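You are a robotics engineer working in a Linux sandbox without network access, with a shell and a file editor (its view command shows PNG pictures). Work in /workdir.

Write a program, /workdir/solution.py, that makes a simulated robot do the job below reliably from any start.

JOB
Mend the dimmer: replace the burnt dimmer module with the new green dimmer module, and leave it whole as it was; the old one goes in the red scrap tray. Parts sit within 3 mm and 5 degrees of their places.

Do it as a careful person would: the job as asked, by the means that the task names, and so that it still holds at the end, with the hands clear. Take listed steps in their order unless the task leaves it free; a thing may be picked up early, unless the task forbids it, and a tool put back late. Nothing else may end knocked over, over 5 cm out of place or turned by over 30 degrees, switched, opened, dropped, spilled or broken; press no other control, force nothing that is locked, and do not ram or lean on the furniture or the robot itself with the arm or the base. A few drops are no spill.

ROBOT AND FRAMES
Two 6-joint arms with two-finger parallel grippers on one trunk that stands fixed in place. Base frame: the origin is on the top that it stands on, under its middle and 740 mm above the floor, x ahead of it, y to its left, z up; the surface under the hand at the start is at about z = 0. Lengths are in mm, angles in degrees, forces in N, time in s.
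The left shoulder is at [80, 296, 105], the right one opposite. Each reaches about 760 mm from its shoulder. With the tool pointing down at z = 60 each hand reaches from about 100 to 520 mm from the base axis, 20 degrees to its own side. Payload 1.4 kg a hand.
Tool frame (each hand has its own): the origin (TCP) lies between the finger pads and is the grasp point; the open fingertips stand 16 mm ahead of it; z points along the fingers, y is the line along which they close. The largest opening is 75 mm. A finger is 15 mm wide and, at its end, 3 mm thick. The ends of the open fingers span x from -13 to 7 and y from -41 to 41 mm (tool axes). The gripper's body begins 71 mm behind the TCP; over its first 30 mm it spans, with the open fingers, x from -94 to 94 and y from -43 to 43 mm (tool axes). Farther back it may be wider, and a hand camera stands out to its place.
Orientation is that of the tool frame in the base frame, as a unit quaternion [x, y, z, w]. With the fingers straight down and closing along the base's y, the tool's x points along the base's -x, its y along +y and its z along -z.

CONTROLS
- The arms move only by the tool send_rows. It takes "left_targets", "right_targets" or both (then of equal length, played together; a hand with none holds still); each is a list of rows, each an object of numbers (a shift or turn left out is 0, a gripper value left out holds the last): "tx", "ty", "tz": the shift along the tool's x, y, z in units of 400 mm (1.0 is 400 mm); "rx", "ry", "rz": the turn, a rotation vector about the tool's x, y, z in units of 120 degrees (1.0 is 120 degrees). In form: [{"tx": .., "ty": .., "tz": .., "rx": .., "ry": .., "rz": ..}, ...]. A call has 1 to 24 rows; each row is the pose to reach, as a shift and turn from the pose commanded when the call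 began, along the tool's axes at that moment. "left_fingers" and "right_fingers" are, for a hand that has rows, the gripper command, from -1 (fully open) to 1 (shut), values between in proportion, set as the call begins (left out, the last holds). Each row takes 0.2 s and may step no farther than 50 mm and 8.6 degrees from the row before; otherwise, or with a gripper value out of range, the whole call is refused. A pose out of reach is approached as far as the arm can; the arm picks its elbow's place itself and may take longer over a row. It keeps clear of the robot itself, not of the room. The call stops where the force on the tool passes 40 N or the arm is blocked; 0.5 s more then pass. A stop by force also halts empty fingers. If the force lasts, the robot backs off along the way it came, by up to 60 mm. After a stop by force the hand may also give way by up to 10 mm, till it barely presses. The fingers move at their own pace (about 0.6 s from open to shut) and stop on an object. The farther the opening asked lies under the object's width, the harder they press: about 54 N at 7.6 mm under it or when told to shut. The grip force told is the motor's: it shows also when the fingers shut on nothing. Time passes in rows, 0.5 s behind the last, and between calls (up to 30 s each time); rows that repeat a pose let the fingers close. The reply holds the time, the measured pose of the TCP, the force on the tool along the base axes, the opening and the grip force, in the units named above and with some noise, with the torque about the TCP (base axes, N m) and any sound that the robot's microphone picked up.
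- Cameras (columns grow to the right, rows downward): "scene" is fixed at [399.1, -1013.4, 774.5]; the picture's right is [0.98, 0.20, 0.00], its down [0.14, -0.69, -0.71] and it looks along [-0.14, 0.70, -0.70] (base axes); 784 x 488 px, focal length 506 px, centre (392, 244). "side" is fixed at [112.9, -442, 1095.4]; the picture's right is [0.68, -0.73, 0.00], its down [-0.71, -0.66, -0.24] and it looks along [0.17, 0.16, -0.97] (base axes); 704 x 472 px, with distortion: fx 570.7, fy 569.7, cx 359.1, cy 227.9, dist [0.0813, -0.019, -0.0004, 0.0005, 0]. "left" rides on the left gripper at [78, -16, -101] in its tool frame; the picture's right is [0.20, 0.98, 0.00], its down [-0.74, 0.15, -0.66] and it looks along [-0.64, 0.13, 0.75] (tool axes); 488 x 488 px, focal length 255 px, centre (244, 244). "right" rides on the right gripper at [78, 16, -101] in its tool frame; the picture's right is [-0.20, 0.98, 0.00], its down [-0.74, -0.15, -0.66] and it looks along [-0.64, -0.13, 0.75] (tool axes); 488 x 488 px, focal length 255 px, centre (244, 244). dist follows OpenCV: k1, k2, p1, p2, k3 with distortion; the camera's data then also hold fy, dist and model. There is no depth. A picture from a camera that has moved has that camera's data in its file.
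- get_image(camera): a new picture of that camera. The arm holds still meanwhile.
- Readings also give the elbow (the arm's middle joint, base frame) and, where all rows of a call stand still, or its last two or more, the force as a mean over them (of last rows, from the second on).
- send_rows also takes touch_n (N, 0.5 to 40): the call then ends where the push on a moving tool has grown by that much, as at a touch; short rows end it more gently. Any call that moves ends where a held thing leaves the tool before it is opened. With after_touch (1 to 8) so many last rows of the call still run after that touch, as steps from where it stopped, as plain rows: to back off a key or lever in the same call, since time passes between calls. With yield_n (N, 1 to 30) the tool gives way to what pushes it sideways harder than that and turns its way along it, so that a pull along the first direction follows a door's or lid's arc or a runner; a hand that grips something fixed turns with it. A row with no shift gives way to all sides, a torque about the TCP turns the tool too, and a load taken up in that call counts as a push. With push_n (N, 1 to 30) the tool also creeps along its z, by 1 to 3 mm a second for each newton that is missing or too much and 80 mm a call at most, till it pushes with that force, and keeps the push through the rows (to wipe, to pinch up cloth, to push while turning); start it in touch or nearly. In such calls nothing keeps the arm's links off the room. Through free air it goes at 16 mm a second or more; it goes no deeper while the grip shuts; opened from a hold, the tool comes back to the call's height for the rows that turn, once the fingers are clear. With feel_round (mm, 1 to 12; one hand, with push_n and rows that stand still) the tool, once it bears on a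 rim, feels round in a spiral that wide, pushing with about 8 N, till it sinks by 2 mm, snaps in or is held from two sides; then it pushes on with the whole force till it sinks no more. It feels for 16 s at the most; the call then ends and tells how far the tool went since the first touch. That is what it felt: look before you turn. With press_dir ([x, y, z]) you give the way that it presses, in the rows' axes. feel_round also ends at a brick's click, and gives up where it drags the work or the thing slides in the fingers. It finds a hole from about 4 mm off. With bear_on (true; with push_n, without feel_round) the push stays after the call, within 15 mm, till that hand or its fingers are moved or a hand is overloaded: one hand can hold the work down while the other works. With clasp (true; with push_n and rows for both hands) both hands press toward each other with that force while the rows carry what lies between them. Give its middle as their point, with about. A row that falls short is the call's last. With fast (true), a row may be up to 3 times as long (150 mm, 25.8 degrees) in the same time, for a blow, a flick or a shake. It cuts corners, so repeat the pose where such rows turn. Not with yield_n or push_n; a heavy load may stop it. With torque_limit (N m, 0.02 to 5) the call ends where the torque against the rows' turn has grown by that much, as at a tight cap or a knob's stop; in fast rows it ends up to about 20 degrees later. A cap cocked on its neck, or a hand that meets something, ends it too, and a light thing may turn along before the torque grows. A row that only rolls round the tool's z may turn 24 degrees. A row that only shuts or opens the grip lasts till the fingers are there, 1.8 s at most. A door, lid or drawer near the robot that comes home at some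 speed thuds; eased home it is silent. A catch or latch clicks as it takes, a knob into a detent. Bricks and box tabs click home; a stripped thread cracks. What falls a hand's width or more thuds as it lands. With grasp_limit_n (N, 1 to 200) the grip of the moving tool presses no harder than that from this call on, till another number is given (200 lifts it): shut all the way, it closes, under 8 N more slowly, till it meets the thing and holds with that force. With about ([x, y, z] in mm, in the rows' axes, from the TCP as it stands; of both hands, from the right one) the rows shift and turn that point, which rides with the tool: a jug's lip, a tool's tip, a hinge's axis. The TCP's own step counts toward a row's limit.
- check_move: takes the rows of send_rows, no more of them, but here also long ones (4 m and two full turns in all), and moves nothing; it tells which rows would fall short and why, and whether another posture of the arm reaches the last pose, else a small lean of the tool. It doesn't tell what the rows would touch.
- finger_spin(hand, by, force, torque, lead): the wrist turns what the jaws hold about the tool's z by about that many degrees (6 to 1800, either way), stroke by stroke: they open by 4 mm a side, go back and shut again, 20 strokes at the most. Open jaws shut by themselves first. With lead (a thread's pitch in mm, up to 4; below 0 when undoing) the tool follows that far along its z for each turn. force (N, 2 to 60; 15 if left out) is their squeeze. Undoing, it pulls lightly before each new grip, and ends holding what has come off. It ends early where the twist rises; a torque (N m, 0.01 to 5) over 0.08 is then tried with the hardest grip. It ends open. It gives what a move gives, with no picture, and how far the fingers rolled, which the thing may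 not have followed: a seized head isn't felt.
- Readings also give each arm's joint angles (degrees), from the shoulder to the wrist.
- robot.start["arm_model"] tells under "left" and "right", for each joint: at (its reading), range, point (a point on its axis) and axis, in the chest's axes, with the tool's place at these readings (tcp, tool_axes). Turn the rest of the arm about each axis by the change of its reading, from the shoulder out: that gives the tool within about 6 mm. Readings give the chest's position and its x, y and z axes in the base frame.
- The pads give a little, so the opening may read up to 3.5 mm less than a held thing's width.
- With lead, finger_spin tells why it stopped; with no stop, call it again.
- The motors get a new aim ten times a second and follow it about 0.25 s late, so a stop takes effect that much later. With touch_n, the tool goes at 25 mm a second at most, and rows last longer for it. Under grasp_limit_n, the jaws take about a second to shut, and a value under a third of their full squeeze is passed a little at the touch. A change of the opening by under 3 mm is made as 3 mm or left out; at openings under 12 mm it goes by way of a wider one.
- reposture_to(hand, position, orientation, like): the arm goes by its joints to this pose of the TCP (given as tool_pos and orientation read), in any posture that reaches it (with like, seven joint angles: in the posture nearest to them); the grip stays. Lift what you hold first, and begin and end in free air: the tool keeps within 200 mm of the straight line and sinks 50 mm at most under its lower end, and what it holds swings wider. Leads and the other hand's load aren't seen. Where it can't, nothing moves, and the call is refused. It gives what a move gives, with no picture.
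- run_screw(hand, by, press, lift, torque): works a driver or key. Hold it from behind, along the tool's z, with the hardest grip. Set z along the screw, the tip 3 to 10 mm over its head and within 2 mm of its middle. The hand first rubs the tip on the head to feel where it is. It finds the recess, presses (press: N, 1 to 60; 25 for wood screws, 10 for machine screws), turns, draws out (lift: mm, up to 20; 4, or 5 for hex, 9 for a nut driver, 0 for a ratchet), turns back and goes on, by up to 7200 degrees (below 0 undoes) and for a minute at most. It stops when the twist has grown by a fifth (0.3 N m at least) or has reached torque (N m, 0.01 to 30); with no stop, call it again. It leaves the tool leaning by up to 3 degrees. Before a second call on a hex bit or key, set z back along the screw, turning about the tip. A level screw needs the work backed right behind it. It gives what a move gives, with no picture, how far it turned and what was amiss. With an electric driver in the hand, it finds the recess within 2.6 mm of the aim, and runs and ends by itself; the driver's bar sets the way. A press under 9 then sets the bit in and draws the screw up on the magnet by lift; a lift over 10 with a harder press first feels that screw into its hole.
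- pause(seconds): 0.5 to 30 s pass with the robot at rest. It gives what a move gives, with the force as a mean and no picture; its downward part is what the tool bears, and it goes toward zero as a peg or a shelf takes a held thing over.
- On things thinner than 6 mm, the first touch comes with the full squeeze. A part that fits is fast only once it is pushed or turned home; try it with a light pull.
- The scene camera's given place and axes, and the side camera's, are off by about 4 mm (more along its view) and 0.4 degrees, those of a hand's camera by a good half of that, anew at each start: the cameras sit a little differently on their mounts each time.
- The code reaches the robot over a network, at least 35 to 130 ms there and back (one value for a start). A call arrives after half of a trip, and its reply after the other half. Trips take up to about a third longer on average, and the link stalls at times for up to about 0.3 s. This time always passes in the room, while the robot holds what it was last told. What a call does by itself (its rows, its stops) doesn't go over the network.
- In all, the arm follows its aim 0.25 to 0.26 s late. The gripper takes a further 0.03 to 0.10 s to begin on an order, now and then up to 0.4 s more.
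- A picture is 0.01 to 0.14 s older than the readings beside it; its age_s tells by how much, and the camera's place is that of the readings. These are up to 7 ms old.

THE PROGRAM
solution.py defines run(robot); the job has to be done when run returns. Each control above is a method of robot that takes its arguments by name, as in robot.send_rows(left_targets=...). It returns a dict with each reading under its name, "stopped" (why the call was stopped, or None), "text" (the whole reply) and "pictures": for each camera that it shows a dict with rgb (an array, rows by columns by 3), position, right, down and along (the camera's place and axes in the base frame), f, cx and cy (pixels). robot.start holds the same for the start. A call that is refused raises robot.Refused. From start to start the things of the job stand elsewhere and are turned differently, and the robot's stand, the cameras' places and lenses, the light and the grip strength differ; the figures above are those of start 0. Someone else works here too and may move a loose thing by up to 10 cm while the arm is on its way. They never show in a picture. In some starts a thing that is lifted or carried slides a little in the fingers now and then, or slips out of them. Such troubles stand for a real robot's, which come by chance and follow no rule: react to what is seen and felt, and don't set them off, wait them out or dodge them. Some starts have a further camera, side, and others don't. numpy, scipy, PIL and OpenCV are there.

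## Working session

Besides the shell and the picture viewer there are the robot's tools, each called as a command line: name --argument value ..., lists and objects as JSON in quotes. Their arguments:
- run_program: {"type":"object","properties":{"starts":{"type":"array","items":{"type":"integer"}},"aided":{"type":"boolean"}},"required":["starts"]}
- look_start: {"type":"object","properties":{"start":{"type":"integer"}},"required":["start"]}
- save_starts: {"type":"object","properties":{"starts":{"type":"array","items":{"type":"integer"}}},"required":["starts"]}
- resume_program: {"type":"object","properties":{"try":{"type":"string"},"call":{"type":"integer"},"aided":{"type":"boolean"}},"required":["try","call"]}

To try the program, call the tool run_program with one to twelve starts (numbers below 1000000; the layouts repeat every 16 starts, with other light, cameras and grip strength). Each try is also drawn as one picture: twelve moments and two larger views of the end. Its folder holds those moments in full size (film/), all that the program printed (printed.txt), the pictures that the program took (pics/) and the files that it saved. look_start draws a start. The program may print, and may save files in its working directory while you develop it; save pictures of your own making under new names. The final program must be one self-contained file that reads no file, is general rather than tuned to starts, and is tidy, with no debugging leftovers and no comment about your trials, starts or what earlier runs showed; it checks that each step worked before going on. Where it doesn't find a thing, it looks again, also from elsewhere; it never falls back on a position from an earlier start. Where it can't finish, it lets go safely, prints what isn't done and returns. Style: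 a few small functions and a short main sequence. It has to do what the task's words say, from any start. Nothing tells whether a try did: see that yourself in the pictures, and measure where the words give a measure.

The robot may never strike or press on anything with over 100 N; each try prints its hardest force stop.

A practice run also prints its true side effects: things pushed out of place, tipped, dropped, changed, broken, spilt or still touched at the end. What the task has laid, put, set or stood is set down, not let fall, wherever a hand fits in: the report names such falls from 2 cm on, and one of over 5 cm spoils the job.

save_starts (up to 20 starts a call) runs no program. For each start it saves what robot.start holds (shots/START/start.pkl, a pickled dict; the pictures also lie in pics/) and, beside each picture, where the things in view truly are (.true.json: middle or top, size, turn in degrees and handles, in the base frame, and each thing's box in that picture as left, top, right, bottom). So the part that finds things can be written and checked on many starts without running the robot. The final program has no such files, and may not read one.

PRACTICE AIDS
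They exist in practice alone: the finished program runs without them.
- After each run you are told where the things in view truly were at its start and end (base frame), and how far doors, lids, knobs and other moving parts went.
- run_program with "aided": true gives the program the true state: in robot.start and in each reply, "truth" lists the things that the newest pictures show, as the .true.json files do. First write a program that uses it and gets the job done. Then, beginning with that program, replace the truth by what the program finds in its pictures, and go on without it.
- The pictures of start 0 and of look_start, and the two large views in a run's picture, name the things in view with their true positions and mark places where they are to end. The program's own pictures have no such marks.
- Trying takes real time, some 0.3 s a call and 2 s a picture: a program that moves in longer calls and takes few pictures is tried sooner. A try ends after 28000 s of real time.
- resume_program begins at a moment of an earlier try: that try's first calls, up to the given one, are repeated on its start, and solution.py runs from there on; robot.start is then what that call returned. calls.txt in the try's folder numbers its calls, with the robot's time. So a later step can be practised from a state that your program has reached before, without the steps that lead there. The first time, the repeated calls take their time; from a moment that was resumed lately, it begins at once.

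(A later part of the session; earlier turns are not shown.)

```bash
cd /workdir; cat src/b_arm.py
```

```text
# ---------------------------------------------------------------- the arms

UPPER, FORE, WRIST, BEND = 264, 252.25, 74, 13.76
REACH = np.array([44, 0, 166.3])
LIMITS = np.array([[-150, 150], [-88, 118], [15, 175], [-88, 88], [-88, 88], [-118, 118]])
STIFFNESS = np.array([80, 80, 80, 10, 10, 10.])    # N m a radian
STICTION = np.array([.22, .75, .7, .65, .72, .45])    # degrees by which a turning joint trails its aim
LAG = 148    # mm; much farther behind its aim, the arm counts as blocked
BIAS_DOUBT, SIGHT_DOUBT = np.diag([1.5, 1.5, 0, 3, 2, 2.5]) ** 2, np.diag([9, 9, 6, 1.2, 1.2, 4]) ** 2
TIP = shift(z=16)


def links(side, q):
    """Shoulder, elbow, wrist joint and wrist centre, and the tool's pose, at joint angles q."""
    swing, lift, bend, pitch, sway, roll = np.moveaxis(np.asarray(q, float), -1, 0)
    slopes = np.radians([lift, lift + bend - BEND, lift + bend + pitch])
    out = np.r_[[0 * swing], (np.sin(slopes).T * [UPPER, FORE, WRIST]).T].cumsum(0) + 20
    up = np.r_[[0 * swing], (np.cos(slopes).T * [UPPER, FORE, WRIST]).T].cumsum(0) + 105
    joints = np.stack([60 + out * np.cos(np.radians(swing)), 300 * side + out * np.sin(np.radians(swing)), up], -1)
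    R = (turn('z', swing) @ turn('y', lift + bend + pitch) @ turn('x', -sway) @ turn('z', roll))[..., :3, :3]
    return joints, pose(R, joints[3] + R @ REACH)


def fk(side, q):
    return links(side, q)[1]


def ik(side, T):
    """Joint angles for tool poses; out of reach, the elbow reads as straight."""
    x, y, z = np.moveaxis(T[..., :3, 3] - T[..., :3, :3] @ REACH - (60, 300 * side, 105), -1, 0)
    swing = np.degrees(np.arctan2(y, x))
    R = turn('z', -swing) @ T
    pitch = np.arctan2(R[..., 0, 2], R[..., 2, 2]) % (2 * np.pi)
    out, up = np.hypot(x, y) - 20 - WRIST * np.sin(pitch), z - WRIST * np.cos(pitch)
    bend = np.arccos(np.clip((out ** 2 + up ** 2 - UPPER ** 2 - FORE ** 2) / (2 * UPPER * FORE), -1, 1))
    lift = np.arctan2(out, up) - np.arctan2(FORE * np.sin(bend), UPPER + FORE * np.cos(bend))
    sway, roll = np.arcsin(R[..., 1, 2].clip(-1, 1)), np.arctan2(R[..., 1, 0], R[..., 1, 1])
    return np.stack([swing, *np.degrees([lift, bend, pitch - lift - bend, sway, roll])], -1) + [0, 0, BEND, -BEND, 0, 0]


def slack(q):
    """Degrees left to the nearest joint limit."""
    return np.minimum(q - LIMITS[:, 0], LIMITS[:, 1] - q).min(-1)


def hand_balls(side, opening):
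    """The gripper and its camera as balls (x, y, z, radius) in the tool's frame, the fingers first."""
    finger = [(-3, 1, 11, 6), (-8, 2, -5, 11), (-8, 5, -25, 13), (-28, 5, -25, 13),
              (-8, 10, -50, 17), (-38, 10, -50, 17), (-70, 10, -55, 17)]
    half = [(x, y + opening / 2, z, r) for x, y, z, r in finger]
    half += [(x, max(28, opening / 2 + 14), -78, 20) for x in (-12, -44, -76)]
    return np.array([(x, y * s, z, r) for x, y, z, r in half for s in (-1, 1)] + [(-44, 0, z, 34) for z in (-90, -125, -160)]
                    + [(84, -16 * side, -106, 20), (50, -11 * side, -112, 10), (20, -7 * side, -118, 10)])


class Arm:
    """q holds the joint angles as they are read; the true ones are taken to be greater by bias."""

    def __init__(self, robot, name):
        self.robot, self.name, self.side = robot, name, 1 if name == 'left' else -1
        self.load, self.held, self.heard, self.skew, self.other = None, np.eye(4), '', np.eye(4), None
        self.bias, self.doubt = np.zeros(6), BIAS_DOUBT
        self.read(robot.start)
        picture = Picture(robot.start['pictures'][name])
        self.told = self.mount = inv(self.pose) @ picture.pose
        self.calibrated = .5
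        self.own(picture)
        self.anchor()

    @property
    def pose(self):
        return self.fk(self.q)

    def fk(self, q):
        return fk(self.side, q + self.bias)

    def ik(self, T):
        return ik(self.side, T) - self.bias

    def halted(self):
        self.aim, self.goal, self.drag = fk(self.side, self.q), self.q, np.zeros(6)

    def anchor(self):
        """Make the pose that the tool has the commanded one."""
        self.halted()
        with suppress(self.robot.Refused):
            self.read(self.robot.reposture_to(hand=self.name, position=self.aim[:3, 3].tolist(), like=self.joints,
                                              orientation=Rotation.from_matrix(self.aim[:3, :3]).as_quat().tolist()))

    def read(self, reply):
        tool = pose(Rotation.from_quat(reply[self.name + '_orientation']).as_matrix(), reply[self.name + '_tool_pos'])
        self.q, self.width = ik(self.side, tool), reply[self.name + '_gripper_width']
        self.force, self.joints = np.array(reply[self.name + '_force']), list(reply[self.name + '_joint angles'])
        self.heard += ''.join(line for line in reply['text'].split('\n') if line.startswith('heard'))

    def balls(self, q, opening):
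        """Centres and radii of balls that fill the hand, its load and the limbs, at joint angles q."""
        (shoulder, elbow, wrist, centre), tool = links(self.side, q + self.bias)
        hand = hand_balls(self.side, opening)
        if self.load:
            points = apply(self.held, np.r_[self.load.shape.corners[::2], self.load.shape.rim[::20, :3]])
            hand = np.r_[hand, np.c_[points, np.zeros(len(points))]]
        limbs = [shoulder + (elbow - shoulder) * t for t in np.linspace(.55, 1, 4)]
        limbs += [elbow + (wrist - elbow) * t for t in np.linspace(.2, 1, 5)]
        limbs += [centre - 72 * (turn('z', q[..., 0]) @ turn('y', q[..., 1:4].sum(-1)))[..., :3, 0]]
        centres = np.concatenate([apply(tool, hand[:, :3]), np.stack(limbs, -2)], -2)
        return apply(self.skew, centres), np.r_[hand[:, 3], [42] * 9, 35]

    def send(self, rows, **options):
        """Command these joint angles, one set a row; a stray row that falls short is passed over."""
        meant, passes = (self.goal, self.drag), 2
        while rows:
            way = fk(self.side, rows[:24])
            steps = [untwist(T) / np.repeat([400, 120], 3) for T in inv(self.aim) @ way]
            targets = [dict(zip(('tx', 'ty', 'tz', 'rx', 'ry', 'rz'), step.tolist())) for step in steps]
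            reply = self.robot.send_rows(**{self.name + '_targets': targets}, **options)
            self.read(reply)
            self.other.read(reply)
            self.aim, short = way[-1], re.search(r'out of reach.*?row (\d+)', reply['text'])
            if reply['stopped']:
                self.halted()
                log('  stop', self.other.force, self.other.goal - self.other.q)
                if self.other.force[2] < 15:
                    self.other.halted()
                raise Trouble(f"the {self.name} arm was stopped: {reply['stopped']}")
            rows = rows[int(short[1]) if short else 24:]
            if short:
                self.anchor()
                if not (rows and passes):
                    raise Trouble(f'the {self.name} arm fell short')
                rows, passes = [(self.q + rows[0]) / 2] * bool(abs(self.q - rows[0]).max() > 3) + rows, passes - 1
        self.goal, self.drag = meant

    def run(self, way, pace=32):
        """Go through these joint angles at pace mm a row, leading each joint by its friction."""
        if slack(np.array(way)).min() < -15:
            raise Trouble(f'the {self.name} arm cannot reach there')
        rows = []
        for q in np.clip(way, *LIMITS.T):
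            T = fk(self.side, np.linspace(self.goal, q, 9))
            steps = np.abs([untwist(U) for U in inv(T[:-1]) @ T[1:]])
            count = 8 * max(norm(steps[:, :3], axis=1).max() / pace, norm(steps[:, 3:], axis=1).max() / min(pace / 2, 5.5))
            for goal in np.linspace(self.goal, q, int(count) + 2)[1:]:
                drag = (self.drag + 10 * (goal - self.goal)).clip(-STICTION, STICTION)
                rows += [self.goal + drag] * bool(pace > 8 and abs(drag - self.drag).sum() > 1) + [goal + drag]
                self.goal, self.drag = goal, drag
        self.send(rows + rows[-1:] * 2)

    def glide(self, *poses, pace=8):
        """Move by straight lines from where the tool is through these poses."""
        way = []
        for start, end in zip((self.pose, *poses), poses):
            v = untwist(inv(start) @ end)
            way += [start @ twist(v * t) for t in np.linspace(0, 1, int(norm(v) / 15) + 2)[1:]]
        self.run(self.ik(np.array(way)) + self.goal - self.q, pace)

    def settle(self, T):
        """Come down to T with each joint turning the same way every time, which repeats closely."""
        high, near, low = self.ik(shift(z=(18, 6, 0)) @ T)
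        back = np.where(low > near - .005, 1, -1) * (1, 2, 2, 2, 2, 2)
        start = self.ik(shift(z=max(0, T[2, 3] + 12 - self.pose[2, 3])) @ self.pose)
        self.run([start, high - back, near, low], 5)

    def pressing(self, q, force, point):
        """The joints' aims that press this point of the tool straight down, and how far the tool lags behind them."""
        z = (self.fk(q[..., None, :] + PROBES) @ point)[..., 2, 3]
        aims = q - force * (z[..., 1:] - z[..., :1]) * np.degrees(1) ** 2 / STIFFNESS
        return aims, norm(self.fk(aims) - self.fk(q), axis=(-1, -2))

    def press(self, force):
        """Press straight down with the load, or else with the fingertips."""
        aims, lag = self.pressing(self.q, force, self.held if self.load else TIP)
        self.run([self.q + (aims - self.q) * LAG / max(lag, LAG)], 6)

    def relax(self):
        if self.force[2] > 12:
            self.press(6)
        self.press(0)

    def grip(self, opening):
        if opening == 0 or abs(opening - self.width) > 3:
            self.send([self.goal + self.drag] * 5, **{self.name + '_fingers': float(1 - 2 * opening / 75)})

    def own(self, picture):
        """Give a hand picture its camera's true place, found from the open fingers, and leave the fingers out."""
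        if self.width > 73 and self.calibrated < .9:
            picture.pose = self.pose @ self.told
            tool, share = fit(picture, FINGERS, self.pose, (14, 10, 6, 4, 3, 2), (3, 3, 3, .2, .2, .2))
            if share > self.calibrated:
                self.mount, self.calibrated = inv(tool) @ picture.pose, share
        picture.pose = self.pose @ self.mount
        picture.clear[335:] = 0
        for s in BOTH:
            picture.hide(self.pose, (FINGER + (0, self.width / 2, 0)) * (1, s, 1))
        self.picture = picture

    def look(self):
        picture = Picture(self.robot.get_image(camera=self.name)['pictures'][self.name])
        self.q = ik(self.side, picture.pose @ inv(self.told))
        self.own(picture)
        return picture

    def learn(self, seen, known):
        """Correct the bias by a thing seen at one pose and known to be at another; returns the sighting corrected."""
        local = inv(self.pose) @ seen
        miss = np.array([untwist(T) for T in inv(known) @ self.fk(self.q + PROBES) @ local])
        slope, miss = (miss[1:] - miss[0]) / 1e-3, miss[0]
        trust = inv(slope.T @ self.doubt @ slope + SIGHT_DOUBT)
        if miss @ trust @ miss < 13:
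            gain = self.doubt @ slope @ trust
            self.bias, self.doubt = self.bias - gain @ miss, self.doubt - gain @ slope.T @ self.doubt + BIAS_DOUBT / 25
            self.picture.pose = self.pose @ self.mount
        log('  learn', self.name, miss @ trust @ miss, miss, self.bias)
        return self.pose @ local
```

```bash
cd /workdir; cat src/g_bench.py
```

```text
# ---------------------------------------------------------------- the bench: what lies where, and keeping clear of it

POSTS = np.array([(25 - .35 * z, 0, z, 24) for z in range(90, 600, 25)] + [(15, 0, z, 40) for z in (15, 55)]
                 + [(-145, 40 * s, 665, 65) for s in BOTH] + [(60, 300 * s, z, 48) for s in BOTH for z in (60, 105)]
                 + [(60, y * s, 30, 36) for s in BOTH for y in (220, 300, 380)])
CELL, CORNER = 10, np.array([-300, -900])
CELLS = np.dstack([*np.mgrid[:120, :180] * CELL + CORNER[:, None, None], np.zeros((120, 180))])
HOVER = shift(z=60)
SLIDES = [shift(x, 0, z) @ turn('y', swung) for swung, x, z in sorted(
    product((0, -9, 9), range(-8, 9, 4), range(-4, 17, 4)), key=norm)]
VIEWS = ((0, 0, 0), (0, 65, 0), (0, -65, 0), (90, 0, 0), (0, 60, 45), (0, -60, 45), (90, 0, 45), (-80, 0, 0))


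class Thing:
    """grip is the height of the tool's origin in a grasp; seat and fitted tell how a part sits on the dimmer."""

    def __init__(self, name, shape, grip=0, seat=0, fitted=None):
        self.name, self.shape, self.grip, self.seat, self.fitted = name, shape, grip, seat, fitted
        self.pose = None


def tucked(swing, lift):
    return np.array([swing, lift, 95, 70, 0, 0.])


def gap(one, other):
    (a, ra), (b, rb) = one, other
    square = (a ** 2).sum(-1)[..., :, None] + (b ** 2).sum(-1)[..., None, :] - 2 * a @ np.swapaxes(b, -1, -2)
    return (np.sqrt(square.clip(0)) - ra[:, None] - rb).min((-1, -2))


def outside(thing, points):
    """How far the points lie outside the thing's hull."""
    return (apply(inv(thing.pose), points) @ thing.shape.hull[:, :3].T - thing.shape.hull[:, 3]).max(-1)


def cell(grid, points):
    at = ((points[..., :2] - CORNER) / CELL + .5).clip(0, np.array(grid.shape) - 1).astype(int)
    return grid[at[..., 0], at[..., 1]]


class Bench:
    def __init__(self, robot):
        self.robot, self.arms = robot, [Arm(robot, 'left'), Arm(robot, 'right')]
        self.arms[0].other, self.arms[1].other = self.arms[::-1]
        self.leaflet = Thing('leaflet', LEAFLET)
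        self.things, self.holder, self.rng = [], None, np.random.default_rng(0)
        self.bare, self.shown = np.zeros((2, *CELLS.shape[:2]), bool)
        self.heights = self.wall = None
        self.free_air = np.vstack([arm.balls(arm.q, arm.width)[0] for arm in self.arms])

    def note(self, picture, arm=None):
        """Leave the robot out of a picture and note where it shows bare bench."""
        picture.hide_balls(POSTS[:, :3], POSTS[:, 3])
        for each in self.arms:
            if each is not arm:
                picture.hide_balls(*each.balls(each.q, each.width))
        near = norm(CELLS - picture.pose[:3, 3], axis=-1) < (330 if arm else 2000)
        classes = picture.classes(np.eye(4), CELLS) * near
        self.bare, self.shown = self.bare | (classes == BENCH), self.shown | (classes > 0)
        return picture

    def chart(self):
        """Reckon with clutter wherever no bare bench was seen, and with a wall behind the leaflet where the bench ends."""
        known = np.any([self.bare] + [outside(thing, CELLS) < 50 for thing in self.things], 0)
        self.heights = 60 * cv2.dilate(np.uint8(~known), np.ones((5, 5), 'u1'))
        ways = (self.leaflet.pose @ turn('z', np.arange(-20, 21, 2)))[:, :3, 1]
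        bench = CELLS[cv2.erode(np.uint8(self.bare), np.ones((5, 5), 'u1'), borderValue=0) > 0]
        least = (np.r_[self.free_air, apply(self.leaflet.pose, LEAFLET.corners)] @ ways.T).max(0)
        depths = np.sort(np.r_[[least], np.maximum(bench @ ways.T, least)], 0)
        ends = np.where(np.diff(depths, axis=0, append=np.inf) > 25, depths, np.inf)
        self.wall = ways, ends.min(0) + 20

    def look(self, arm):
        """A hand picture, with the load left out."""
        picture = self.note(arm.look(), arm)
        self.chart()
        if arm.load:
            self.follow(arm, picture)
            shape = arm.load.shape
            picture.hide(arm.pose @ arm.held, np.r_[shape.rim, shape.marks][:, :3] * (1.04, 1.04, 1))
        return picture

    def follow(self, arm, picture):
        """Find anew how the load lies in the fingers, between which it may have slid."""
        shape, best = arm.load.shape, (0, arm.held)
        if arm.width < 2 * shape.size[1] - 6:
            raise Trouble(f'the {arm.load.name} has left the fingers')
        for count, slide in enumerate(SLIDES):
            found, share = fit(picture, shape, arm.pose @ slide @ arm.held, (6, 4, 3, 2, 2))
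            if share > best[0] and abs((inv(arm.pose) @ found)[1, 3]) < 2.5:
                best = share, inv(arm.pose) @ found
            if best[0] > (.88 if count < 8 else .65):
                break
        log('  held', arm.load.name, best[0], best[1][:3, 3], untwist(inv(arm.held) @ best[1]), **(dict(picture=(picture, shape, arm.pose @ best[1])) if best[0] < .65 else {}))
        if best[0] > (.88 if shape is OLD else .6):
            arm.held = best[1]
        elif shape is not OLD:
            raise Trouble(f'the {arm.load.name} is not clearly seen in the fingers')

    def survey(self, wanted):
        """Find these things roughly, from the first pictures and from more with the arms drawn back."""
        fixed = [name for name in ('scene', 'side') if name in self.robot.start['pictures']]
        pictures = [self.note(Picture(self.robot.start['pictures'][name])) for name in fixed]
        pictures += [self.note(arm.picture, arm) for arm in self.arms]
        leaflet = self.leaflet
        leaflet.pose, _ = search(pictures, LEAFLET, (350, 0), (420, 750))
        self.things = [leaflet]
        self.chart()
        for arm in self.arms:
            self.rest(arm)
        pictures += [self.note(Picture(self.robot.get_image(camera=name)['pictures'][name])) for name in fixed]
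        self.things, doubtful = [], []
        for thing in [leaflet] + wanted:
            thing.pose, score = search(pictures, thing.shape, (350, 0), (420, 750))
            log('survey', thing.name, score, untwist(thing.pose))
            self.things.append(thing)
            doubtful += [thing] * bool(score < .3 and thing is not leaflet)
            for picture in pictures:
                picture.hide(thing.pose, LEAFLET.rim[::9, :3] if thing is leaflet else thing.shape.corners)
        self.chart()
        self.explore()
        for thing in doubtful:
            self.sweep(thing)

    def clearance(self, arm, q, beside=(), opening=75):
        """The least gap round the arm at each q; the fingers may come close to the things beside them."""
        centres, radii = balls = arm.balls(q, opening)
        other = arm.other
        gaps = [gap(balls, (POSTS[:, :3], POSTS[:, 3])) - 20]
        if other is self.holder or not beside:
            gaps.append(gap(balls, other.balls(other.q, other.width)) - (0 if other is self.holder else 15))
        apart = [outside(thing, centres) - radii - 20 * (thing.shape is LEAFLET) for thing in self.things if thing not in beside]
        floor = centres[..., 2] - radii - (0 if beside else cell(self.heights, centres))
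        if beside:
            floor = floor[..., np.r_[8:26, -10:0]] + 10
        wall = (self.wall[1] - centres @ self.wall[0].T).min(-1) - radii
        return np.min(gaps + [each.min(-1) for each in apart + [floor, wall]], 0)

    def room(self, arm, tools, beside):
        """How well the arm can work at these tool poses and above them: up to 40, below 0 if it can't."""
        q = arm.ik(np.array([tools, HOVER @ tools]))
        room = np.minimum(3 * slack(q).min(0) - 6, 40)
        able = room > 0
        if able.any():
            room[able] = np.minimum(room[able], self.clearance(arm, q[:, able], beside).min(0))
        return room

    def travel(self, arm, goal):
        """Go to a tool pose or to joint angles by a short way that keeps clear."""
        start, goal = arm.q, arm.ik(goal) if goal.shape == (4, 4) else goal
        routes = np.array([np.linspace(start, goal, 4), [start, tucked(start[0], -35), tucked(goal[0], -35), goal]])
        for spread in (20, 20, 12, 12, 6, 0):
            q = np.linspace(routes[:, :-1], routes[:, 1:], 14, axis=2)
            gaps = self.clearance(arm, q, opening=arm.width)
            need = max(gaps[0, (0, -1), (0, -1)].min(), -30)
            lengths = norm(np.diff(routes, axis=1) * (1, 1, 1, .4, .4, .2), axis=-1)
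            heights = (arm.fk(q)[..., 2, 3] - 100).clip(0) * bool(arm.load)
            best = (lengths * (1 + ((25 - gaps).clip(0) ** 2 / 25 + heights / 25).mean(-1))).sum(1).argmin()
            route, least = routes[best], gaps[best].min()
            if not spread or least > min(25, need - 2) and (best == 0 or len(routes) > 2):
                break
            noise = self.rng.normal(size=(60, 4, 6)) * self.rng.uniform(.3, 1.5, (60, 1, 1)) * (.6, 1, 1, .5, .3, .3) * spread
            noise[..., 3] -= (noise[..., 1] + noise[..., 2]) / 2
            routes = np.r_[route[None], (routes[:2].repeat(30, 0) if len(routes) == 2 else route) + noise * np.c_[[0, 1, 1, 0]]]
            routes[:, 1:3] = routes[:, 1:3].clip(*(LIMITS + (2, -2)).T)
        log('  travel', arm.name, 'spread', spread, 'least', least, 'ends', need, 'high', heights[best].max())
        if least < min(0, need - 15):
            raise Trouble(f'no clear way for the {arm.name} arm')
        arm.run(route[1:], 24 if arm.load else 32)

    def back_off(self, arm):
        """Step into the most room while the arm is close to something."""
        ways = turn('z', np.arange(0, 360, 20)[:, None]) @ turn('y', (0, -35, -70))
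        for _ in range(4):
            steps = np.r_[[arm.q], arm.ik(shift(*30 * ways[..., :3, 0].reshape(-1, 3).T) @ arm.pose)]
            gaps = np.minimum(self.clearance(arm, steps, opening=arm.width), 10 * slack(steps))
            if gaps[0] > min(15, gaps.max() - 3):
                return
            arm.run([steps[gaps.argmax()]], 12)

    def rest(self, arm):
        q = np.array([tucked(swing * arm.side, lift) for swing in range(-30, 91, 10) for lift in (-20, -45)])
        q = q[(self.clearance(arm, q).clip(max=45) - .2 * abs(q[:, 0] - 60 * arm.side) + .2 * q[:, 1]).argmax()]
        if abs(q - arm.q).max() > 5:
            self.back_off(arm)
            self.travel(arm, q)

    def use(self, arm):
        """Make way for this arm."""
        if arm.other is not self.holder:
            self.rest(arm.other)

    def around(self, thing):
        """The thing, and what it lies on or in."""
        return [each for each in self.things if each is thing or outside(each, level(thing.pose)[None, :3, 3]) < 10]

    def spot(self, picture, thing, span=150):
        """Update the thing's pose from a hand picture, if it shows the thing within span of its last place."""
        reaches = 12, 8, 6, 4, 3, 2, 2
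        found, share = fit(picture, thing.shape, thing.pose)
        if share < .88:
            found, share = best_fit(picture, thing.shape, thing.pose, reaches=reaches)
        if share < .88:
            for each in self.things:
                if each not in self.around(thing) + [self.leaflet] and each.shape.colour == thing.shape.colour:
                    picture.hide(each.pose, each.shape.corners)
            guess, score = search([picture], thing.shape, thing.pose[:3, 3], (span, span), 12)
            swivel = heading(inv(guess) @ thing.pose)
            for angle in (swivel, 180 * round(swivel / 180)) * bool(score > .12):
                elsewhere = best_fit(picture, thing.shape, guess @ turn('z', angle), reaches=reaches)
                if elsewhere[1] > share + .1 * (share > .75):
                    found, share = elsewhere
        log('  spot', thing.name, share, untwist(found), picture=(picture, thing.shape, found))
        if share > .75 and found[2, 2] > .92 and -20 < found[2, 3] < 55:
            thing.pose = found
            return True

    def locate(self, arm, thing, tool, views=VIEWS):
        """See a thing with the hand camera, from this tool pose over it or else from near by."""
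        last = level(thing.pose)
        for x, y, z in views:
            q = arm.ik(level(last @ tool) @ shift(-x, y, z) @ inv(level(last @ tool)) @ last @ tool)
            if slack(q) > 0 and (x == y == 0 or self.clearance(arm, q) > 5):
                self.travel(arm, q)
                if self.spot(self.look(arm), thing):
                    if thing.shape is not KNOB:
                        thing.pose = arm.learn(thing.pose, last)
                    return self.unmoved(thing, last, 40)
        raise Lost(thing)

    def unmoved(self, thing, last, limit):
        if norm((thing.pose - last)[:2, 3]) > limit or abs(heading(inv(last) @ thing.pose)) > limit / 2:
            raise Trouble(f'the {thing.name} has moved')

    def offset(self, arm, thing):
        """The pose of the load, or else of the tool, relative to a thing whose slope is known, from a new picture."""
        picture, last = self.look(arm), thing.pose
        found, share = best_fit(picture, thing.shape, last, doubt=(10, 10, 10, .03, .03, 3))
        log('  offset', share, untwist(inv(found) @ arm.pose @ arm.held), arm.force, picture=(picture, thing.shape, found))
        if share > .8:
            thing.pose = found
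        elif not self.spot(picture, thing):
            raise Trouble(f'the {thing.name} is not where it was seen')
        self.unmoved(thing, last, 18)
        return inv(thing.pose) @ arm.pose @ arm.held

    def line_up(self, arm, thing, goal, tolerance):
        """Bring the load, or else the tool, to this pose relative to a thing."""
        aim = thing.pose @ goal
        if norm((aim - arm.pose @ arm.held)[:2, 3]) > 12:
            self.travel(arm, shift(z=max(15, (arm.pose @ arm.held - aim)[2, 3])) @ aim @ inv(arm.held))
        for gain in (1, .6, .5, .4, .4, .4):
            arm.settle(aim @ inv(arm.held))
            miss = untwist(inv(self.offset(arm, thing)) @ goal)
            log('    miss', miss)
            if norm(miss[:2]) < tolerance and abs(miss[2]) < tolerance + 2 and abs(miss[5]) < tolerance + .4:
                return
            aim = aim @ twist(miss * gain)

    def overlooks(self, near):
        """Arms and postures from which a hand camera overlooks the bench, the nearest to this pose first."""
        views = [(arm, np.array([swing * arm.side, lift, bend, 178 - lift - bend, 0, 0]))
                 for arm in self.arms if arm is not self.holder
                 for swing in range(-60, 121, 30) for lift, bend in ((-10, 118), (25, 76))]
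        return sorted(views, key=lambda view: norm((view[0].fk(view[1]) - near)[:2, 3]))

    def explore(self):
        """Look at what no picture has shown of the bench in front of the trunk."""
        for arm, q in self.overlooks(shift(280))[:6]:
            under = norm(CELLS - level(arm.fk(q))[:3, 3], axis=-1) < 120
            if self.shown[under].mean() < .8 and self.clearance(arm, q) > 10:
                log('explore', arm.name, q, self.shown[under].mean())
                self.use(arm)
                self.travel(arm, q)
                self.look(arm)

    def sweep(self, thing):
        """Look for a thing with both hand cameras, all over their reach."""
        last = thing.pose
        for arm, q in self.overlooks(last):
            if self.clearance(arm, q, [thing]) > 10:
                self.use(arm)
                self.travel(arm, q)
                thing.pose = flat(*arm.pose[:2, 3], heading(last))
                if self.spot(self.look(arm), thing, 220):
                    return
                thing.pose = last
        raise Trouble(f'the {thing.name} is nowhere to be seen')

    def without(self, thing):
        """The bench that is bare once the thing is gone from it."""
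        within = cv2.morphologyEx(np.uint8(self.bare), cv2.MORPH_CLOSE, np.ones((15, 15), 'u1'), borderValue=0) > 0
        return self.bare | within & (outside(thing, CELLS) < 50) & (thing in self.things)

    def free_places(self, thing):
        """Poses on bare bench for the thing, and the space that it would have round it."""
        posts = gap((CELLS[..., None, :], np.zeros(1)), (POSTS[:, :3], POSTS[:, 3])) - 20
        others = np.min([posts] + [outside(each, CELLS) for each in self.things if each is not thing], 0)
        space = np.minimum(cv2.distanceTransform(np.uint8(self.without(thing)), cv2.DIST_L2, 3) * CELL + 15, others)
        x, y = CELLS[::3, ::3][space[::3, ::3] > 15 + thing.shape.size[1]].T[:2]
        near = (np.hypot(x - 60, abs(y) - 300) < 520) & (x > 50)
        places = flat(x[near, None], y[near, None], np.arange(0, 360, 30)).reshape(-1, 4, 4)
        return places, cell(space, apply(places, thing.shape.corners)).min(-1)
```

```bash
cd /workdir; cat src/h_job.py; cat dev/log.py; cat /tmp/mt.py /tmp/noside.py
```

```text
# ---------------------------------------------------------------- the job

GRASPS = [(turn('z', yaw) @ turn('y', -lean) @ DOWN, toll) for lean, toll in ((0, 0), (20, 20), (35, 35), (50, 75)) for yaw in (0, 180)]
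HOLDS = np.array([end @ shift(60.5, 0, EAR) @ turn('z', toward) @ turn('y', lean) @ turn('z', spin - toward) @ DOWN @ inv(TIP)
                  for end in (np.eye(4), HALF) for toward in range(-60, 61, 20) for lean in (25, 32, 40)
                  for spin in (-105, -90, -75, 75, 90, 105)])
TRAY_SPOTS = np.array([flat(x, 0, yaw, FLOOR) for x in (0, -15, 15) for yaw in range(0, 360, 30)])
PULLS = shift(z=[53] * 2 + [29] * 4) @ turn('z', (90, -90, 0, 180, 0, 180)) @ turn('y', [0] * 4 + [-20] * 2) @ DOWN


def tipped(shape, x, y, z, *rise):
    """A part with its lowest corner at (x, y, z) from that corner's place, and the opposite sides raised."""
    corner = shape.size * (1, 1, 0)
    slope = np.degrees(np.divide(rise, 2 * corner[:2]))
    return shift(*corner + (x, y, z)) @ turn('x', -slope[1]) @ turn('y', slope[0]) @ shift(*-corner)


# Module and cover go in with one corner first; sliding that corner home lines them up with the base.
MODULE_WAY = np.array([tipped(NEW, x, y, RIM + z, rise, rise) for x, y, z, rise in (
    (-3, -3, 4, 6), (-3, -3, -3, 6), (2, 1.5, -3, 6), (5, 3.5, -4, 3), (7, 5, -5, 0), (7, 5, -10, 0))])
COVER_WAY = np.array([tipped(COVER, by, by, RIM + z, 3 * rise, 2 * rise) for by, z, rise in (
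    (1.5, 1, 1), (1.5, -5, 1), (-3, -5, 1), (-4, -7, 0))])


class Job(Bench):
    def __init__(self, robot):
        super().__init__(robot)
        self.dimmer, self.tray = Thing('dimmer', WHOLE, EAR + 21), Thing('scrap tray', TRAY, 30)
        self.knob = Thing('knob', KNOB, 19, KNOB_SEAT, WHOLE)
        self.cover = Thing('cover', COVER, 21, EAR, COVERED)
        self.old = Thing('burnt module', OLD, 28, FLOOR, BASE.under(OLD, FLOOR))
        self.new = Thing('new module', NEW, 27, FLOOR, BASE.under(NEW, FLOOR))
        self.stack([self.old, self.cover, self.knob])
        self.home = self.worker = self.ear = None
        self.whim = 0    # chance in the choice of grasps and places, which grows as a step keeps failing

    def stack(self, parts):
        self.parts, self.dimmer.shape = parts, parts[-1].fitted if parts else BASE

    def carrier(self, thing):
        return next((arm for arm in self.arms if arm.load is thing), None)

    def support(self, thing):
        """What has to be seen in order to grasp a thing, and the thing's pose on that."""
        return (self.dimmer, shift(z=thing.seat)) if thing in self.parts else (thing, np.eye(4))

    def grasps(self, thing, arms):
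        """Each way to hold a thing: arm, tool pose on the thing, and a toll for leaning.

        A pull would tip the base, so the knob is taken across it and the cover near the held ear."""
        middle, care = shift(z=thing.grip), .33 if thing in (self.old, self.dimmer) else 1
        if thing is self.knob and thing in self.parts:
            middle = middle @ turn('z', 90)
        if thing is self.cover and thing in self.parts:
            middle = middle @ shift(8 * np.sign(self.ear[0, 3]))
        return [(arm, middle @ grasp, care * toll) for arm in arms for grasp, toll in GRASPS]

    def choose(self, thing, goals, beside, detour=25):
        """The best arm and grasp; detour is the toll for one that serves at none of the goals."""
        seen, on = self.support(thing)
        arms = [self.holder.other] if self.holder else self.arms
        options = []
        for arm, grasp, toll in self.grasps(thing, arms):
            here = self.room(arm, (level(seen.pose) @ on @ grasp)[None], self.around(seen))[0]
            there = self.room(arm, goals @ grasp, [thing] + beside).max()
            if here > -22 and slack(arm.ik(level(seen.pose) @ on @ grasp)) > 2:
                worth = 3 * min(here, 15) + (min(there, 15) if there > 0 else max(there - 15, -detour)) - toll + 3 * (arm is self.worker)
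                options.append((worth + self.whim * self.rng.random(), arm, grasp))
        if not options:
            raise Lost(seen)
        log('choose', thing.name, [(round(o[0]), o[1].name) for o in options])
        return max(options, key=lambda option: option[0])[1:]

    def inspect(self, thing):
        """A picture of a thing, by the hand that is over it or else by the one that reaches it best."""
        arm = self.worker
        if arm and norm((arm.pose - thing.pose)[:2, 3]) < 70 and not self.whim:
            tool = inv(level(thing.pose)) @ arm.pose
        else:
            arm, grasp = self.choose(thing, level(thing.pose)[None], [])
            tool = HOVER @ grasp
        self.use(arm)
        self.locate(arm, thing, tool)
        return arm.picture

    def station(self):
        """A place for the dimmer, an arm and a hold, such that the other arm can pull off knob and cover."""
        here, (free, space) = level(self.dimmer.pose), self.free_places(self.dimmer)
        places, options = np.r_[here[None], free[space > 30]], []
        either = lambda merits: np.minimum(merits[:2].max(0), merits[2:].max(0))
        for worker, holder in (self.arms, self.arms[::-1]):
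            room = np.array([self.room(worker, places @ tool, [self.dimmer]) for tool in PULLS])
            at = np.r_[np.zeros(len(HOLDS), int), self.rng.choice(np.r_[0, np.flatnonzero(either(room) > 0)], 120000)]
            hold = HOLDS[np.arange(len(at)) % len(HOLDS)]
            q = holder.ik(places[at] @ hold)
            q, at, hold = (each[slack(q) > 10] for each in (q, at, hold))
            aims, lag = holder.pressing(q, 26, TIP)
            merit = np.min([3 * slack(aims) - 5, LAG + 15 - lag, 3 * slack(holder.ik(places[at] @ HOVER @ hold))], 0)
            q, at, hold, aims, merit = (each[merit > 0][:3000] for each in (q, at, hold, aims, merit))
            if len(q):
                centres, radii = holder.balls(q, 0)
                gaps = [gap(worker.balls(worker.ik(np.array([places[at] @ tool, places[at] @ HOVER @ tool])), 65),
                            (centres, radii + 22 * (radii > 34))).min(0) for tool in PULLS]
                merit = np.min([merit, either(np.minimum(room[:, at], gaps)), self.clearance(holder, q, [self.dimmer], 0),
                                gap(holder.balls(aims, 0), (POSTS[:, :3], POSTS[:, 3])) - 35], 0).clip(max=22)
                worth = merit + 6 * (at == 0) - .01 * norm(places[at, :2, 3] - here[:2, 3], axis=1)
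                worth += self.whim * (places[at] @ hold)[:, :2, :3].reshape(-1, 6) @ self.rng.normal(size=6) / 5
                best = (worth - .02 * abs(heading(inv(here) @ places[at]))).argmax()
                options += [(worth[best], places[at[best]], holder, hold[best])] * bool(merit[best] > 0)
                log('station', holder.name, len(q), merit[best], worth[best], untwist(places[at[best]])[[0, 1, 5]], at[best] == 0, hold[best][:3, 2])
        if not options:
            raise Trouble('no place where both hands can work on the dimmer')
        return max(options, key=lambda option: option[0])[1:]

    def hold(self):
        """Press the base down by an ear, after moving the dimmer to where that can be done."""
        if self.holder and self.holder.force[2] > 12:
            return
        self.let_go()
        if self.home is None:
            self.inspect(self.dimmer)
            self.home = level(self.dimmer.pose)
        place, arm, hold = self.station()
        if self.carrier(self.dimmer) or norm(untwist(inv(place) @ level(self.dimmer.pose))) > 1:
            self.move(self.dimmer, place)
        self.use(arm)
        self.travel(arm, level(self.dimmer.pose) @ HOVER @ hold)
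        arm.grip(0)
        self.locate(arm, self.dimmer, HOVER @ hold)
        self.descend(arm, self.dimmer, shift(z=-2) @ hold)
        for force in (6, 18, 25, 26):
            arm.press(force)
        self.holder, self.ear = arm, inv(self.dimmer.pose) @ arm.pose
        if not self.spot(self.look(arm), self.dimmer, 30) or norm((inv(self.dimmer.pose) @ arm.pose - hold)[:3, 3]) > 7:
            raise Trouble("the holding hand is not on the base's ear")
        log('hold', untwist(inv(hold) @ inv(self.dimmer.pose) @ arm.pose), arm.force)
        self.ear = inv(self.dimmer.pose) @ arm.pose

    def let_go(self):
        arm = self.holder
        if arm:
            self.holder, arm.skew = None, np.eye(4)
            arm.relax()
            arm.glide(shift(z=25) @ arm.pose)
            self.back_off(arm)

    def descend(self, arm, thing, tool):
        """Come down to this tool pose on a thing, with a last look from just above."""
        if self.holder:
            self.holder.skew = thing.pose @ self.ear @ inv(self.holder.pose)
        self.line_up(arm, thing, shift(z=24) @ tool, 3)
        arm.glide(thing.pose @ shift(z=9) @ tool)
        if (arm.pose - thing.pose @ tool)[2, 3] > 16:
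            raise Trouble(f'the fingers do not pass the {thing.name}')
        arm.glide(thing.pose @ tool)

    def take(self, thing, goals, beside, detour=25):
        """Grasp a thing and lift it, pulling it off if it sits on the dimmer."""
        arm, grasp = self.choose(thing, goals, beside, detour)
        seen, on = self.support(thing)
        self.worker = arm
        self.use(arm)
        arm.grip(min(75, 2 * thing.shape.size[1] + 24))
        self.locate(arm, seen, HOVER @ on @ grasp)
        self.descend(arm, seen, on @ grasp)
        arm.grip(0)
        log('take', thing.name, arm.name, arm.width, untwist(inv(grasp) @ inv(seen.pose @ on) @ arm.pose))
        if abs(arm.width + 1 - 2 * thing.shape.size[1]) > 4:
            raise Trouble(f'the grasp of the {thing.name} failed')
        start, thing.pose = arm.pose, seen.pose @ on
        if thing in self.parts:
            if thing not in (self.old, self.new):
                self.pull(arm, thing)
            self.stack(self.parts[:-1])
        else:
            self.bare = self.without(thing)
            self.things.remove(thing)
        arm.load, arm.held = thing, inv(start) @ thing.pose
        arm.held[1, 3] = 0
        lift = max(35, self.dimmer.shape.size[2] + 15 - on[2, 3]) if seen is not thing else 35
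        arm.glide(shift(z=max(lift, arm.pose[2, 3] - start[2, 3])) @ start)
        self.look(arm)
        return arm

    def pull(self, arm, thing):
        start, arm.heard = arm.pose, ''
        for height in range(8, 90, 8):
            try:
                arm.run([arm.ik(shift(z=height) @ start)], 4)
            except Trouble:
                if 'pop' not in arm.heard:
                    raise
            log('  pull', height, (arm.pose - start)[:3, 3], arm.force, self.holder.force, arm.heard)
            if 'pop' in arm.heard:
                return
            if arm.force[2] < -32 or arm.pose[2, 3] > start[2, 3] + 28:
                break
        arm.run([arm.ik(start)], 4)
        raise Trouble(f'the {thing.name} did not come off')

    def release(self, arm):
        """Let go of the load and rise; returns it."""
        thing = arm.load
        arm.relax()
        thing.pose = arm.pose @ arm.held
        arm.grip(min(75, arm.width + 18))
        arm.load, arm.held = None, np.eye(4)
        arm.glide(shift(z=20) @ arm.pose, HOVER @ arm.pose, pace=12)
        return thing

    def set_down(self, arm, place, lift=35):
        """Carry the load over this place, lower it until it stands, and let go."""
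        tool = place @ inv(arm.held)
        self.travel(arm, shift(z=lift) @ tool)
        arm.glide(shift(z=10) @ tool)
        if (arm.pose - tool)[2, 3] > 20 and arm.force[2] > 5:
            self.bare &= norm(CELLS - place[:3, 3], axis=-1) > 40
            raise Trouble(f'something lies under the {arm.load.name}')
        for _ in range(8):
            height = arm.pose[2, 3]
            arm.run([arm.ik(shift(z=-6) @ arm.fk(arm.goal))], 3)
            log('  lower', (arm.pose - tool)[:3, 3], arm.force)
            if height - arm.pose[2, 3] < 3 < arm.force[2]:
                break
        self.things.append(self.release(arm))

    def parking(self, arm, goals, beside):
        """A place near by for the load, and how well an arm could take it on from there to one of the goals."""
        thing, grasp = arm.load, inv(arm.held)
        thing.pose = level(arm.pose @ arm.held)
        places, space = self.free_places(thing)
        merit = np.minimum(self.room(arm, places @ grasp, [thing]), space - 15)
        places, merit = places[merit > 0], merit[merit > 0]
        if not len(places):
            raise Trouble(f'no place for the {thing.name}')
        arm.load, holder, self.holder = None, self.holder, None
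        onward = np.max([np.minimum(self.room(then, places @ tool, [thing]), room) - toll / 2 if room > -20 else 0 * merit - 200
                         for then, tool, toll in self.grasps(thing, self.arms)
                         for room in [self.room(then, goals @ tool, [thing] + beside).max()]], 0)
        arm.load, self.holder = thing, holder
        merit = 1.5 * merit.clip(max=30) + onward.clip(max=25) + onward.clip(max=0)
        merit -= .05 * norm(places[:, :2, 3] - thing.pose[:2, 3], axis=1) + .03 * abs(heading(inv(thing.pose) @ places))
        log('park', thing.name, merit.max(), onward[merit.argmax()], untwist(places[merit.argmax()]))
        return places[merit.argmax()], onward[merit.argmax()]

    def bring(self, thing, goals, beside, need=0):
        """Get a thing into a hand that reaches one of the goals, by way of the bench if that helps."""
        for detour in (25, 150, 150):
            arm = self.carrier(thing) or self.take(thing, goals, beside, detour)
            self.let_go()
            self.use(arm)
            room = self.room(arm, goals @ inv(arm.held), [thing] + beside)
            place, onward = self.parking(arm, goals, beside) if room.max() < need else (None, 0)
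            if room.max() >= min(need, max(onward - 15, -20)):
                return arm, (room.clip(max=25) - np.linspace(0, 5, len(goals))).argmax()
            self.set_down(arm, place)
        raise Trouble(f'no arm can bring the {thing.name} to its place')

    def move(self, thing, place):
        arm, _ = self.bring(thing, place[None], [])
        self.set_down(arm, place)

    def take_off(self, part):
        seat = lambda: (level(self.dimmer.pose) @ shift(z=part.seat))[None]
        if part in self.parts:
            self.hold()
            self.take(part, seat(), [self.dimmer])
        if self.carrier(part):
            arm = self.carrier(part)
            self.set_down(arm, self.parking(arm, seat(), [self.dimmer])[0])

    def scrap(self):
        """Take the burnt module out, set it down in the tray, and check that something shows in there."""
        self.let_go()
        if self.old not in self.things or self.tray not in self.around(self.old):
            arm, best = self.bring(self.old, level(self.tray.pose) @ TRAY_SPOTS, [self.tray])
            self.locate(arm, self.tray, TRAY_SPOTS[best] @ inv(arm.held) @ shift(z=-85))
            self.set_down(arm, self.tray.pose @ TRAY_SPOTS[best], 45)
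        picture = self.inspect(self.tray)
        inside = picture.classes(self.tray.pose, np.mgrid[-54:55:4, -40:41:4, 29:30].reshape(3, -1).T)
        log('tray', np.mean(~np.isin(inside, (0, RED))), np.mean(inside > 0))
        if np.mean(~np.isin(inside, (0, RED))) < .03:
            raise Lost(self.old)
        self.things.remove(self.old)

    def insert(self, arm, way, tolerance, entered):
        """Line the load up at the first pose of the way, follow the rest, and try again until it has entered."""
        bias = np.zeros(2)
        for _ in range(8):
            self.line_up(arm, self.dimmer, shift(*bias) @ way[0], tolerance)
            arm.glide(*self.dimmer.pose @ shift(*bias) @ way[1:] @ inv(arm.held), pace=3)
            reached = self.offset(arm, self.dimmer)
            if reached[2, 3] < entered:
                return
            bias = (bias - .4 * reached[:2, 3]).clip(-1.5, 1.5)
            arm.relax()
        raise Trouble(f'the {arm.load.name} does not go in')

    def snap(self, arm):
        arm.heard = ''
        for force in (5, 11, 16, 21, 25, 29, 32):
            arm.press(force)
            log('  press', force, arm.force, arm.heard)
            if 'snap' in arm.heard:
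                return
        raise Trouble(f'the {arm.load.name} did not snap home')

    def put_on(self, part):
        """Fit a part to the dimmer and check that it sits in its place."""
        if part not in self.parts:
            seats = shift(z=part.seat) @ turn('z', [0, 180] if part is self.new else [0])
            arm, best = self.bring(part, level(self.dimmer.pose) @ seats, [self.dimmer], 20 * (part is self.new))
            above = shift(z=self.dimmer.shape.size[2] + 20 - part.seat) @ seats[best]
            self.locate(arm, self.dimmer, above @ inv(arm.held), VIEWS[1:] if part is self.cover else VIEWS)
            self.travel(arm, self.dimmer.pose @ above @ inv(arm.held))
            if part is self.new:
                facing = turn('z', 180 * (arm.held[0, 0] > 0))
                self.insert(arm, seats[best] @ shift(z=-FLOOR) @ facing @ MODULE_WAY @ facing, 1.5, FLOOR + 3)
            elif part is self.cover:
                self.insert(arm, shift(z=(RIM + 13, RIM + 3)), .7, RIM + 6.5)
                arm.glide(*self.dimmer.pose @ COVER_WAY @ inv(arm.held), pace=3)
                log('corner', untwist(self.offset(arm, self.dimmer)))
                self.snap(arm)
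            else:
                self.insert(arm, shift(z=(SHAFT + 2.5, SHAFT - 6)), .6, SHAFT - 3)
                self.snap(arm)
            self.release(arm)
            self.stack(self.parts + [part])
        self.check(part)

    def check(self, part):
        picture = self.inspect(self.dimmer)
        seat = self.dimmer.pose @ shift(z=part.seat)
        found, share = best_fit(picture, part.shape, seat)
        log('check', part.name, share, untwist(inv(seat) @ found), picture=(picture, part.shape, found))
        miss = untwist(inv(seat) @ found)
        if share < .6 or miss[2] > 3 or abs(miss).max() > 4.5:
            if part is self.new:
                self.stack(self.parts[:-1])
                self.things.append(part)
            raise Trouble(f'the {part.name} does not sit in its place')

    def put_back(self):
        if self.carrier(self.dimmer) or norm(untwist(inv(self.home) @ level(self.dimmer.pose))) > 25:
            self.move(self.dimmer, self.home)

    def recover(self):
        """After a mishap: ease off, lift the working hand, and note a load that has been lost."""
        for arm in self.arms:
            if arm is self.holder:
                continue
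            if arm.load and arm.width < 2 * arm.load.shape.size[1] - 6:
                thing, arm.load.pose = arm.load, level(arm.pose @ arm.held)
                if self.dimmer in self.around(thing):
                    thing.pose = shift(z=min(self.dimmer.shape.size[2], thing.seat + 10)) @ thing.pose
                self.things.append(thing)
                arm.load, arm.held = None, np.eye(4)
            if arm.pose[2, 3] < 80:
                arm.relax()
                if not arm.load and arm.width > 10:
                    arm.grip(min(75, arm.width + 18))
                arm.glide(shift(z=95 - arm.pose[2, 3]) @ arm.pose)
            if not arm.load:
                arm.grip(75)
        self.let_go()

    def attempt(self, step, *things):
        """Whether the step worked, within a few tries."""
        trouble = None
        for count in range(8):
            self.whim = 15 * max(0, count - 1)
            try:
                if trouble:
                    self.recover()
                if count in (3, 6):
                    self.empty_hands()
                if isinstance(trouble, Lost):
                    self.sweep(trouble.thing)
                step(*things)
                return True
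            except (Trouble, ValueError, self.robot.Refused) as error:
                trouble = error
                print('trouble:', trouble)
                log('TROUBLE', trouble)
        return False

    def empty_hands(self):
        self.let_go()
        for arm in self.arms:
            if arm.load:
                self.set_down(arm, self.parking(arm, level(arm.pose @ arm.held)[None], [])[0])

    def finish(self):
        """Set down whatever is held and take both hands away."""
        self.empty_hands()
        for arm in self.arms:
            self.rest(arm)


def run(robot):
    job = Job(robot)
    steps = [('find the things', job.survey, [job.tray, job.dimmer, job.new]),
             ('take the knob off', job.take_off, job.knob),
             ('take the cover off', job.take_off, job.cover),
             ('put the burnt module in the tray', job.scrap),
             ('fit the new module', job.put_on, job.new),
             ('fit the cover', job.put_on, job.cover),
             ('fit the knob', job.put_on, job.knob),
             ('put the dimmer back', job.put_back)]
    while steps and (log('STEP', steps[0][0]) or job.attempt(*steps[0][1:])):
        steps.pop(0)
    if steps:
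        print('not done:', ', '.join(step[0] for step in steps))
        job.attempt(job.recover)
    if not job.attempt(job.finish):
        print('not done: take the hands away')


import pickle as _pk, base64 as _b64, zlib as _zl, io as _io, contextlib as _cl, traceback as _tb
np.set_printoptions(precision=2, suppress=True, linewidth=200)
_N = [0]; _S = dict(calls=0, truth=None, clock=0, fresh=False, job=None, step=0); STATE = None; MAX_TROUBLES = 99
class Enough(Exception): pass
_NAMES = ['leaflet', 'dimmer', 'tray', 'knob', 'cover', 'old', 'new']
def _enc(job, v):
    if isinstance(v, Thing): return ('@thing', next(n for n in _NAMES if getattr(job, n) is v))
    if isinstance(v, Arm): return ('@arm', job.arms.index(v))
    if isinstance(v, list): return [_enc(job, x) for x in v]
    return v
def _dec(job, v):
    if isinstance(v, tuple) and isinstance(v[0], str): return getattr(job, v[1]) if v[0] == '@thing' else job.arms[v[1]]
    if isinstance(v, list): return [_dec(job, x) for x in v]
    return v
def _vars(job, o): return {k: _enc(job, v) for k, v in vars(o).items() if k not in _NAMES + ['robot', 'other', 'picture', 'shape', 'fitted', 'arms', 'pictures']}
def snapshot(job):
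    s = dict(job=_vars(job, job), arms=[_vars(job, a) for a in job.arms], things={n: _vars(job, getattr(job, n)) for n in _NAMES}, step=_S['step'] - ('TROUBLE' in [getattr(f.frame.f_locals.get('a'), '__getitem__', lambda i: 0)(0) for f in __import__('inspect').stack()[1:2]]), calls=_S['calls'])
    open(f"state{_S['calls']}.txt", 'w').write(_b64.b64encode(_zl.compress(_pk.dumps(s))).decode())
def restore(job, s):
    for o, d in [(job, s['job'])] + list(zip(job.arms, s['arms'])) + [(getattr(job, n), s['things'][n]) for n in _NAMES]:
        for k, v in d.items():
            if not (isinstance(o, Arm) and k == 'pose'): setattr(o, k, _dec(job, v))
    job.stack(job.parts)
def log(*a, picture=None):
    tag = ''
    if picture:
        p, shape, W = picture; tag = f'[p{_N[0]}]'
        _pk.dump(dict(data=p.data, pose=p.pose, clear=np.packbits(p.clear), W=W, rim=shape.rim, marks=shape.marks, solids=shape.solids, size=shape.size, colour=shape.colour), open(f'p{_N[0]}.pkl', 'wb')); _N[0] += 1
    if a[0] == 'TROUBLE':
        if not isinstance(a[1], Trouble): _tb.print_exc(file=__import__('sys').stdout)
        snapshot(_S['job']); _S['troubles'] = _S.get('troubles', 0) + 1
        print('    at call', _S['calls']); tru()
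        if _S['troubles'] >= MAX_TROUBLES: raise Enough
        return
    if a[0] == 'STEP':
        tag += f" call {_S['calls']} t {_S['clock']}"
        if _S['job']: snapshot(_S['job'])
        _S['step'] += 1
    print(*[round(float(x), 2) if isinstance(x, float) else x for x in a], tag)
    if picture: tru()
def tru():
    if _S['truth']:
        print('      true:', ' | '.join(f"{t['name'].replace('dimmer ', '')} {np.round(t['centre']).astype(int)} y{t['yaw']:.0f} t{t.get('tilt', 0)}" for t in _S['truth'] if 'dimmer' in t['name'] and 'centre' in t))
class Spy:
    def __init__(s, robot): s.r, s.start, s.Refused = robot, robot.start, robot.Refused
    def __getattr__(s, name):
        def call(**k):
            _S['calls'] += 1
            rep = getattr(s.r, name)(**k); _S['clock'] = rep.get('clock', _S['clock'])
            t = rep.get('truth')
            if t: _S['truth'] = t['things'] if isinstance(t, dict) else t
            extra = [l for l in rep['text'].split('\n') if l.startswith('heard') or 'out of reach' in l]
            if name != 'check_move' and (extra or rep['stopped']): print('      !!', _S['calls'], name, extra, rep['stopped'])
            return rep
        return call
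def with_pictures(robot):
    if not all(n in (robot.start.get('pictures') or {}) for n in ('left', 'right')):
        robot.start = dict(robot.start, pictures={n: robot.get_image(camera=n)['pictures'][n] for n in ('left', 'right')})
_init, _attempt, main = Job.__init__, Job.attempt, run
def _job(job, robot):
    if STATE:
        s = _pk.loads(_zl.decompress(_b64.b64decode(STATE))); _S['calls'] = s['calls']; _S['skip'] = s['step']
        with_pictures(robot); anchor, Arm.anchor = Arm.anchor, lambda self: None
        _init(job, robot); Arm.anchor = anchor; restore(job, s)
    else: _init(job, robot)
    _S['job'] = job
Job.__init__ = _job
Job.attempt = lambda job, *a: True if _S['step'] <= _S.get('skip', -1) else _attempt(job, *a)
def run(robot):
    buf = _io.StringIO()
    try:
        with _cl.redirect_stdout(buf): main(Spy(robot))
    except Enough: print('stopped early')
    finally:
        text = buf.getvalue(); open('log.txt', 'w').write(text)
        lines = text.split('\n'); step = ''
        for i, l in enumerate(lines):
            if l.startswith('STEP'): step = l[5:].split('  ')[0]
            if l.startswith(('trouble', 'not done')): print(f'L{i + 1}', step, '|', l[:130])
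        print('calls', _S['calls'], 'clock', _S['clock'])
MAX_TROUBLES = 6
MAX_TROUBLES = 8
_main = main
def main(robot):
    robot.start = dict(robot.start, pictures={k: v for k, v in robot.start['pictures'].items() if k != 'side'})
    _main(robot)
```

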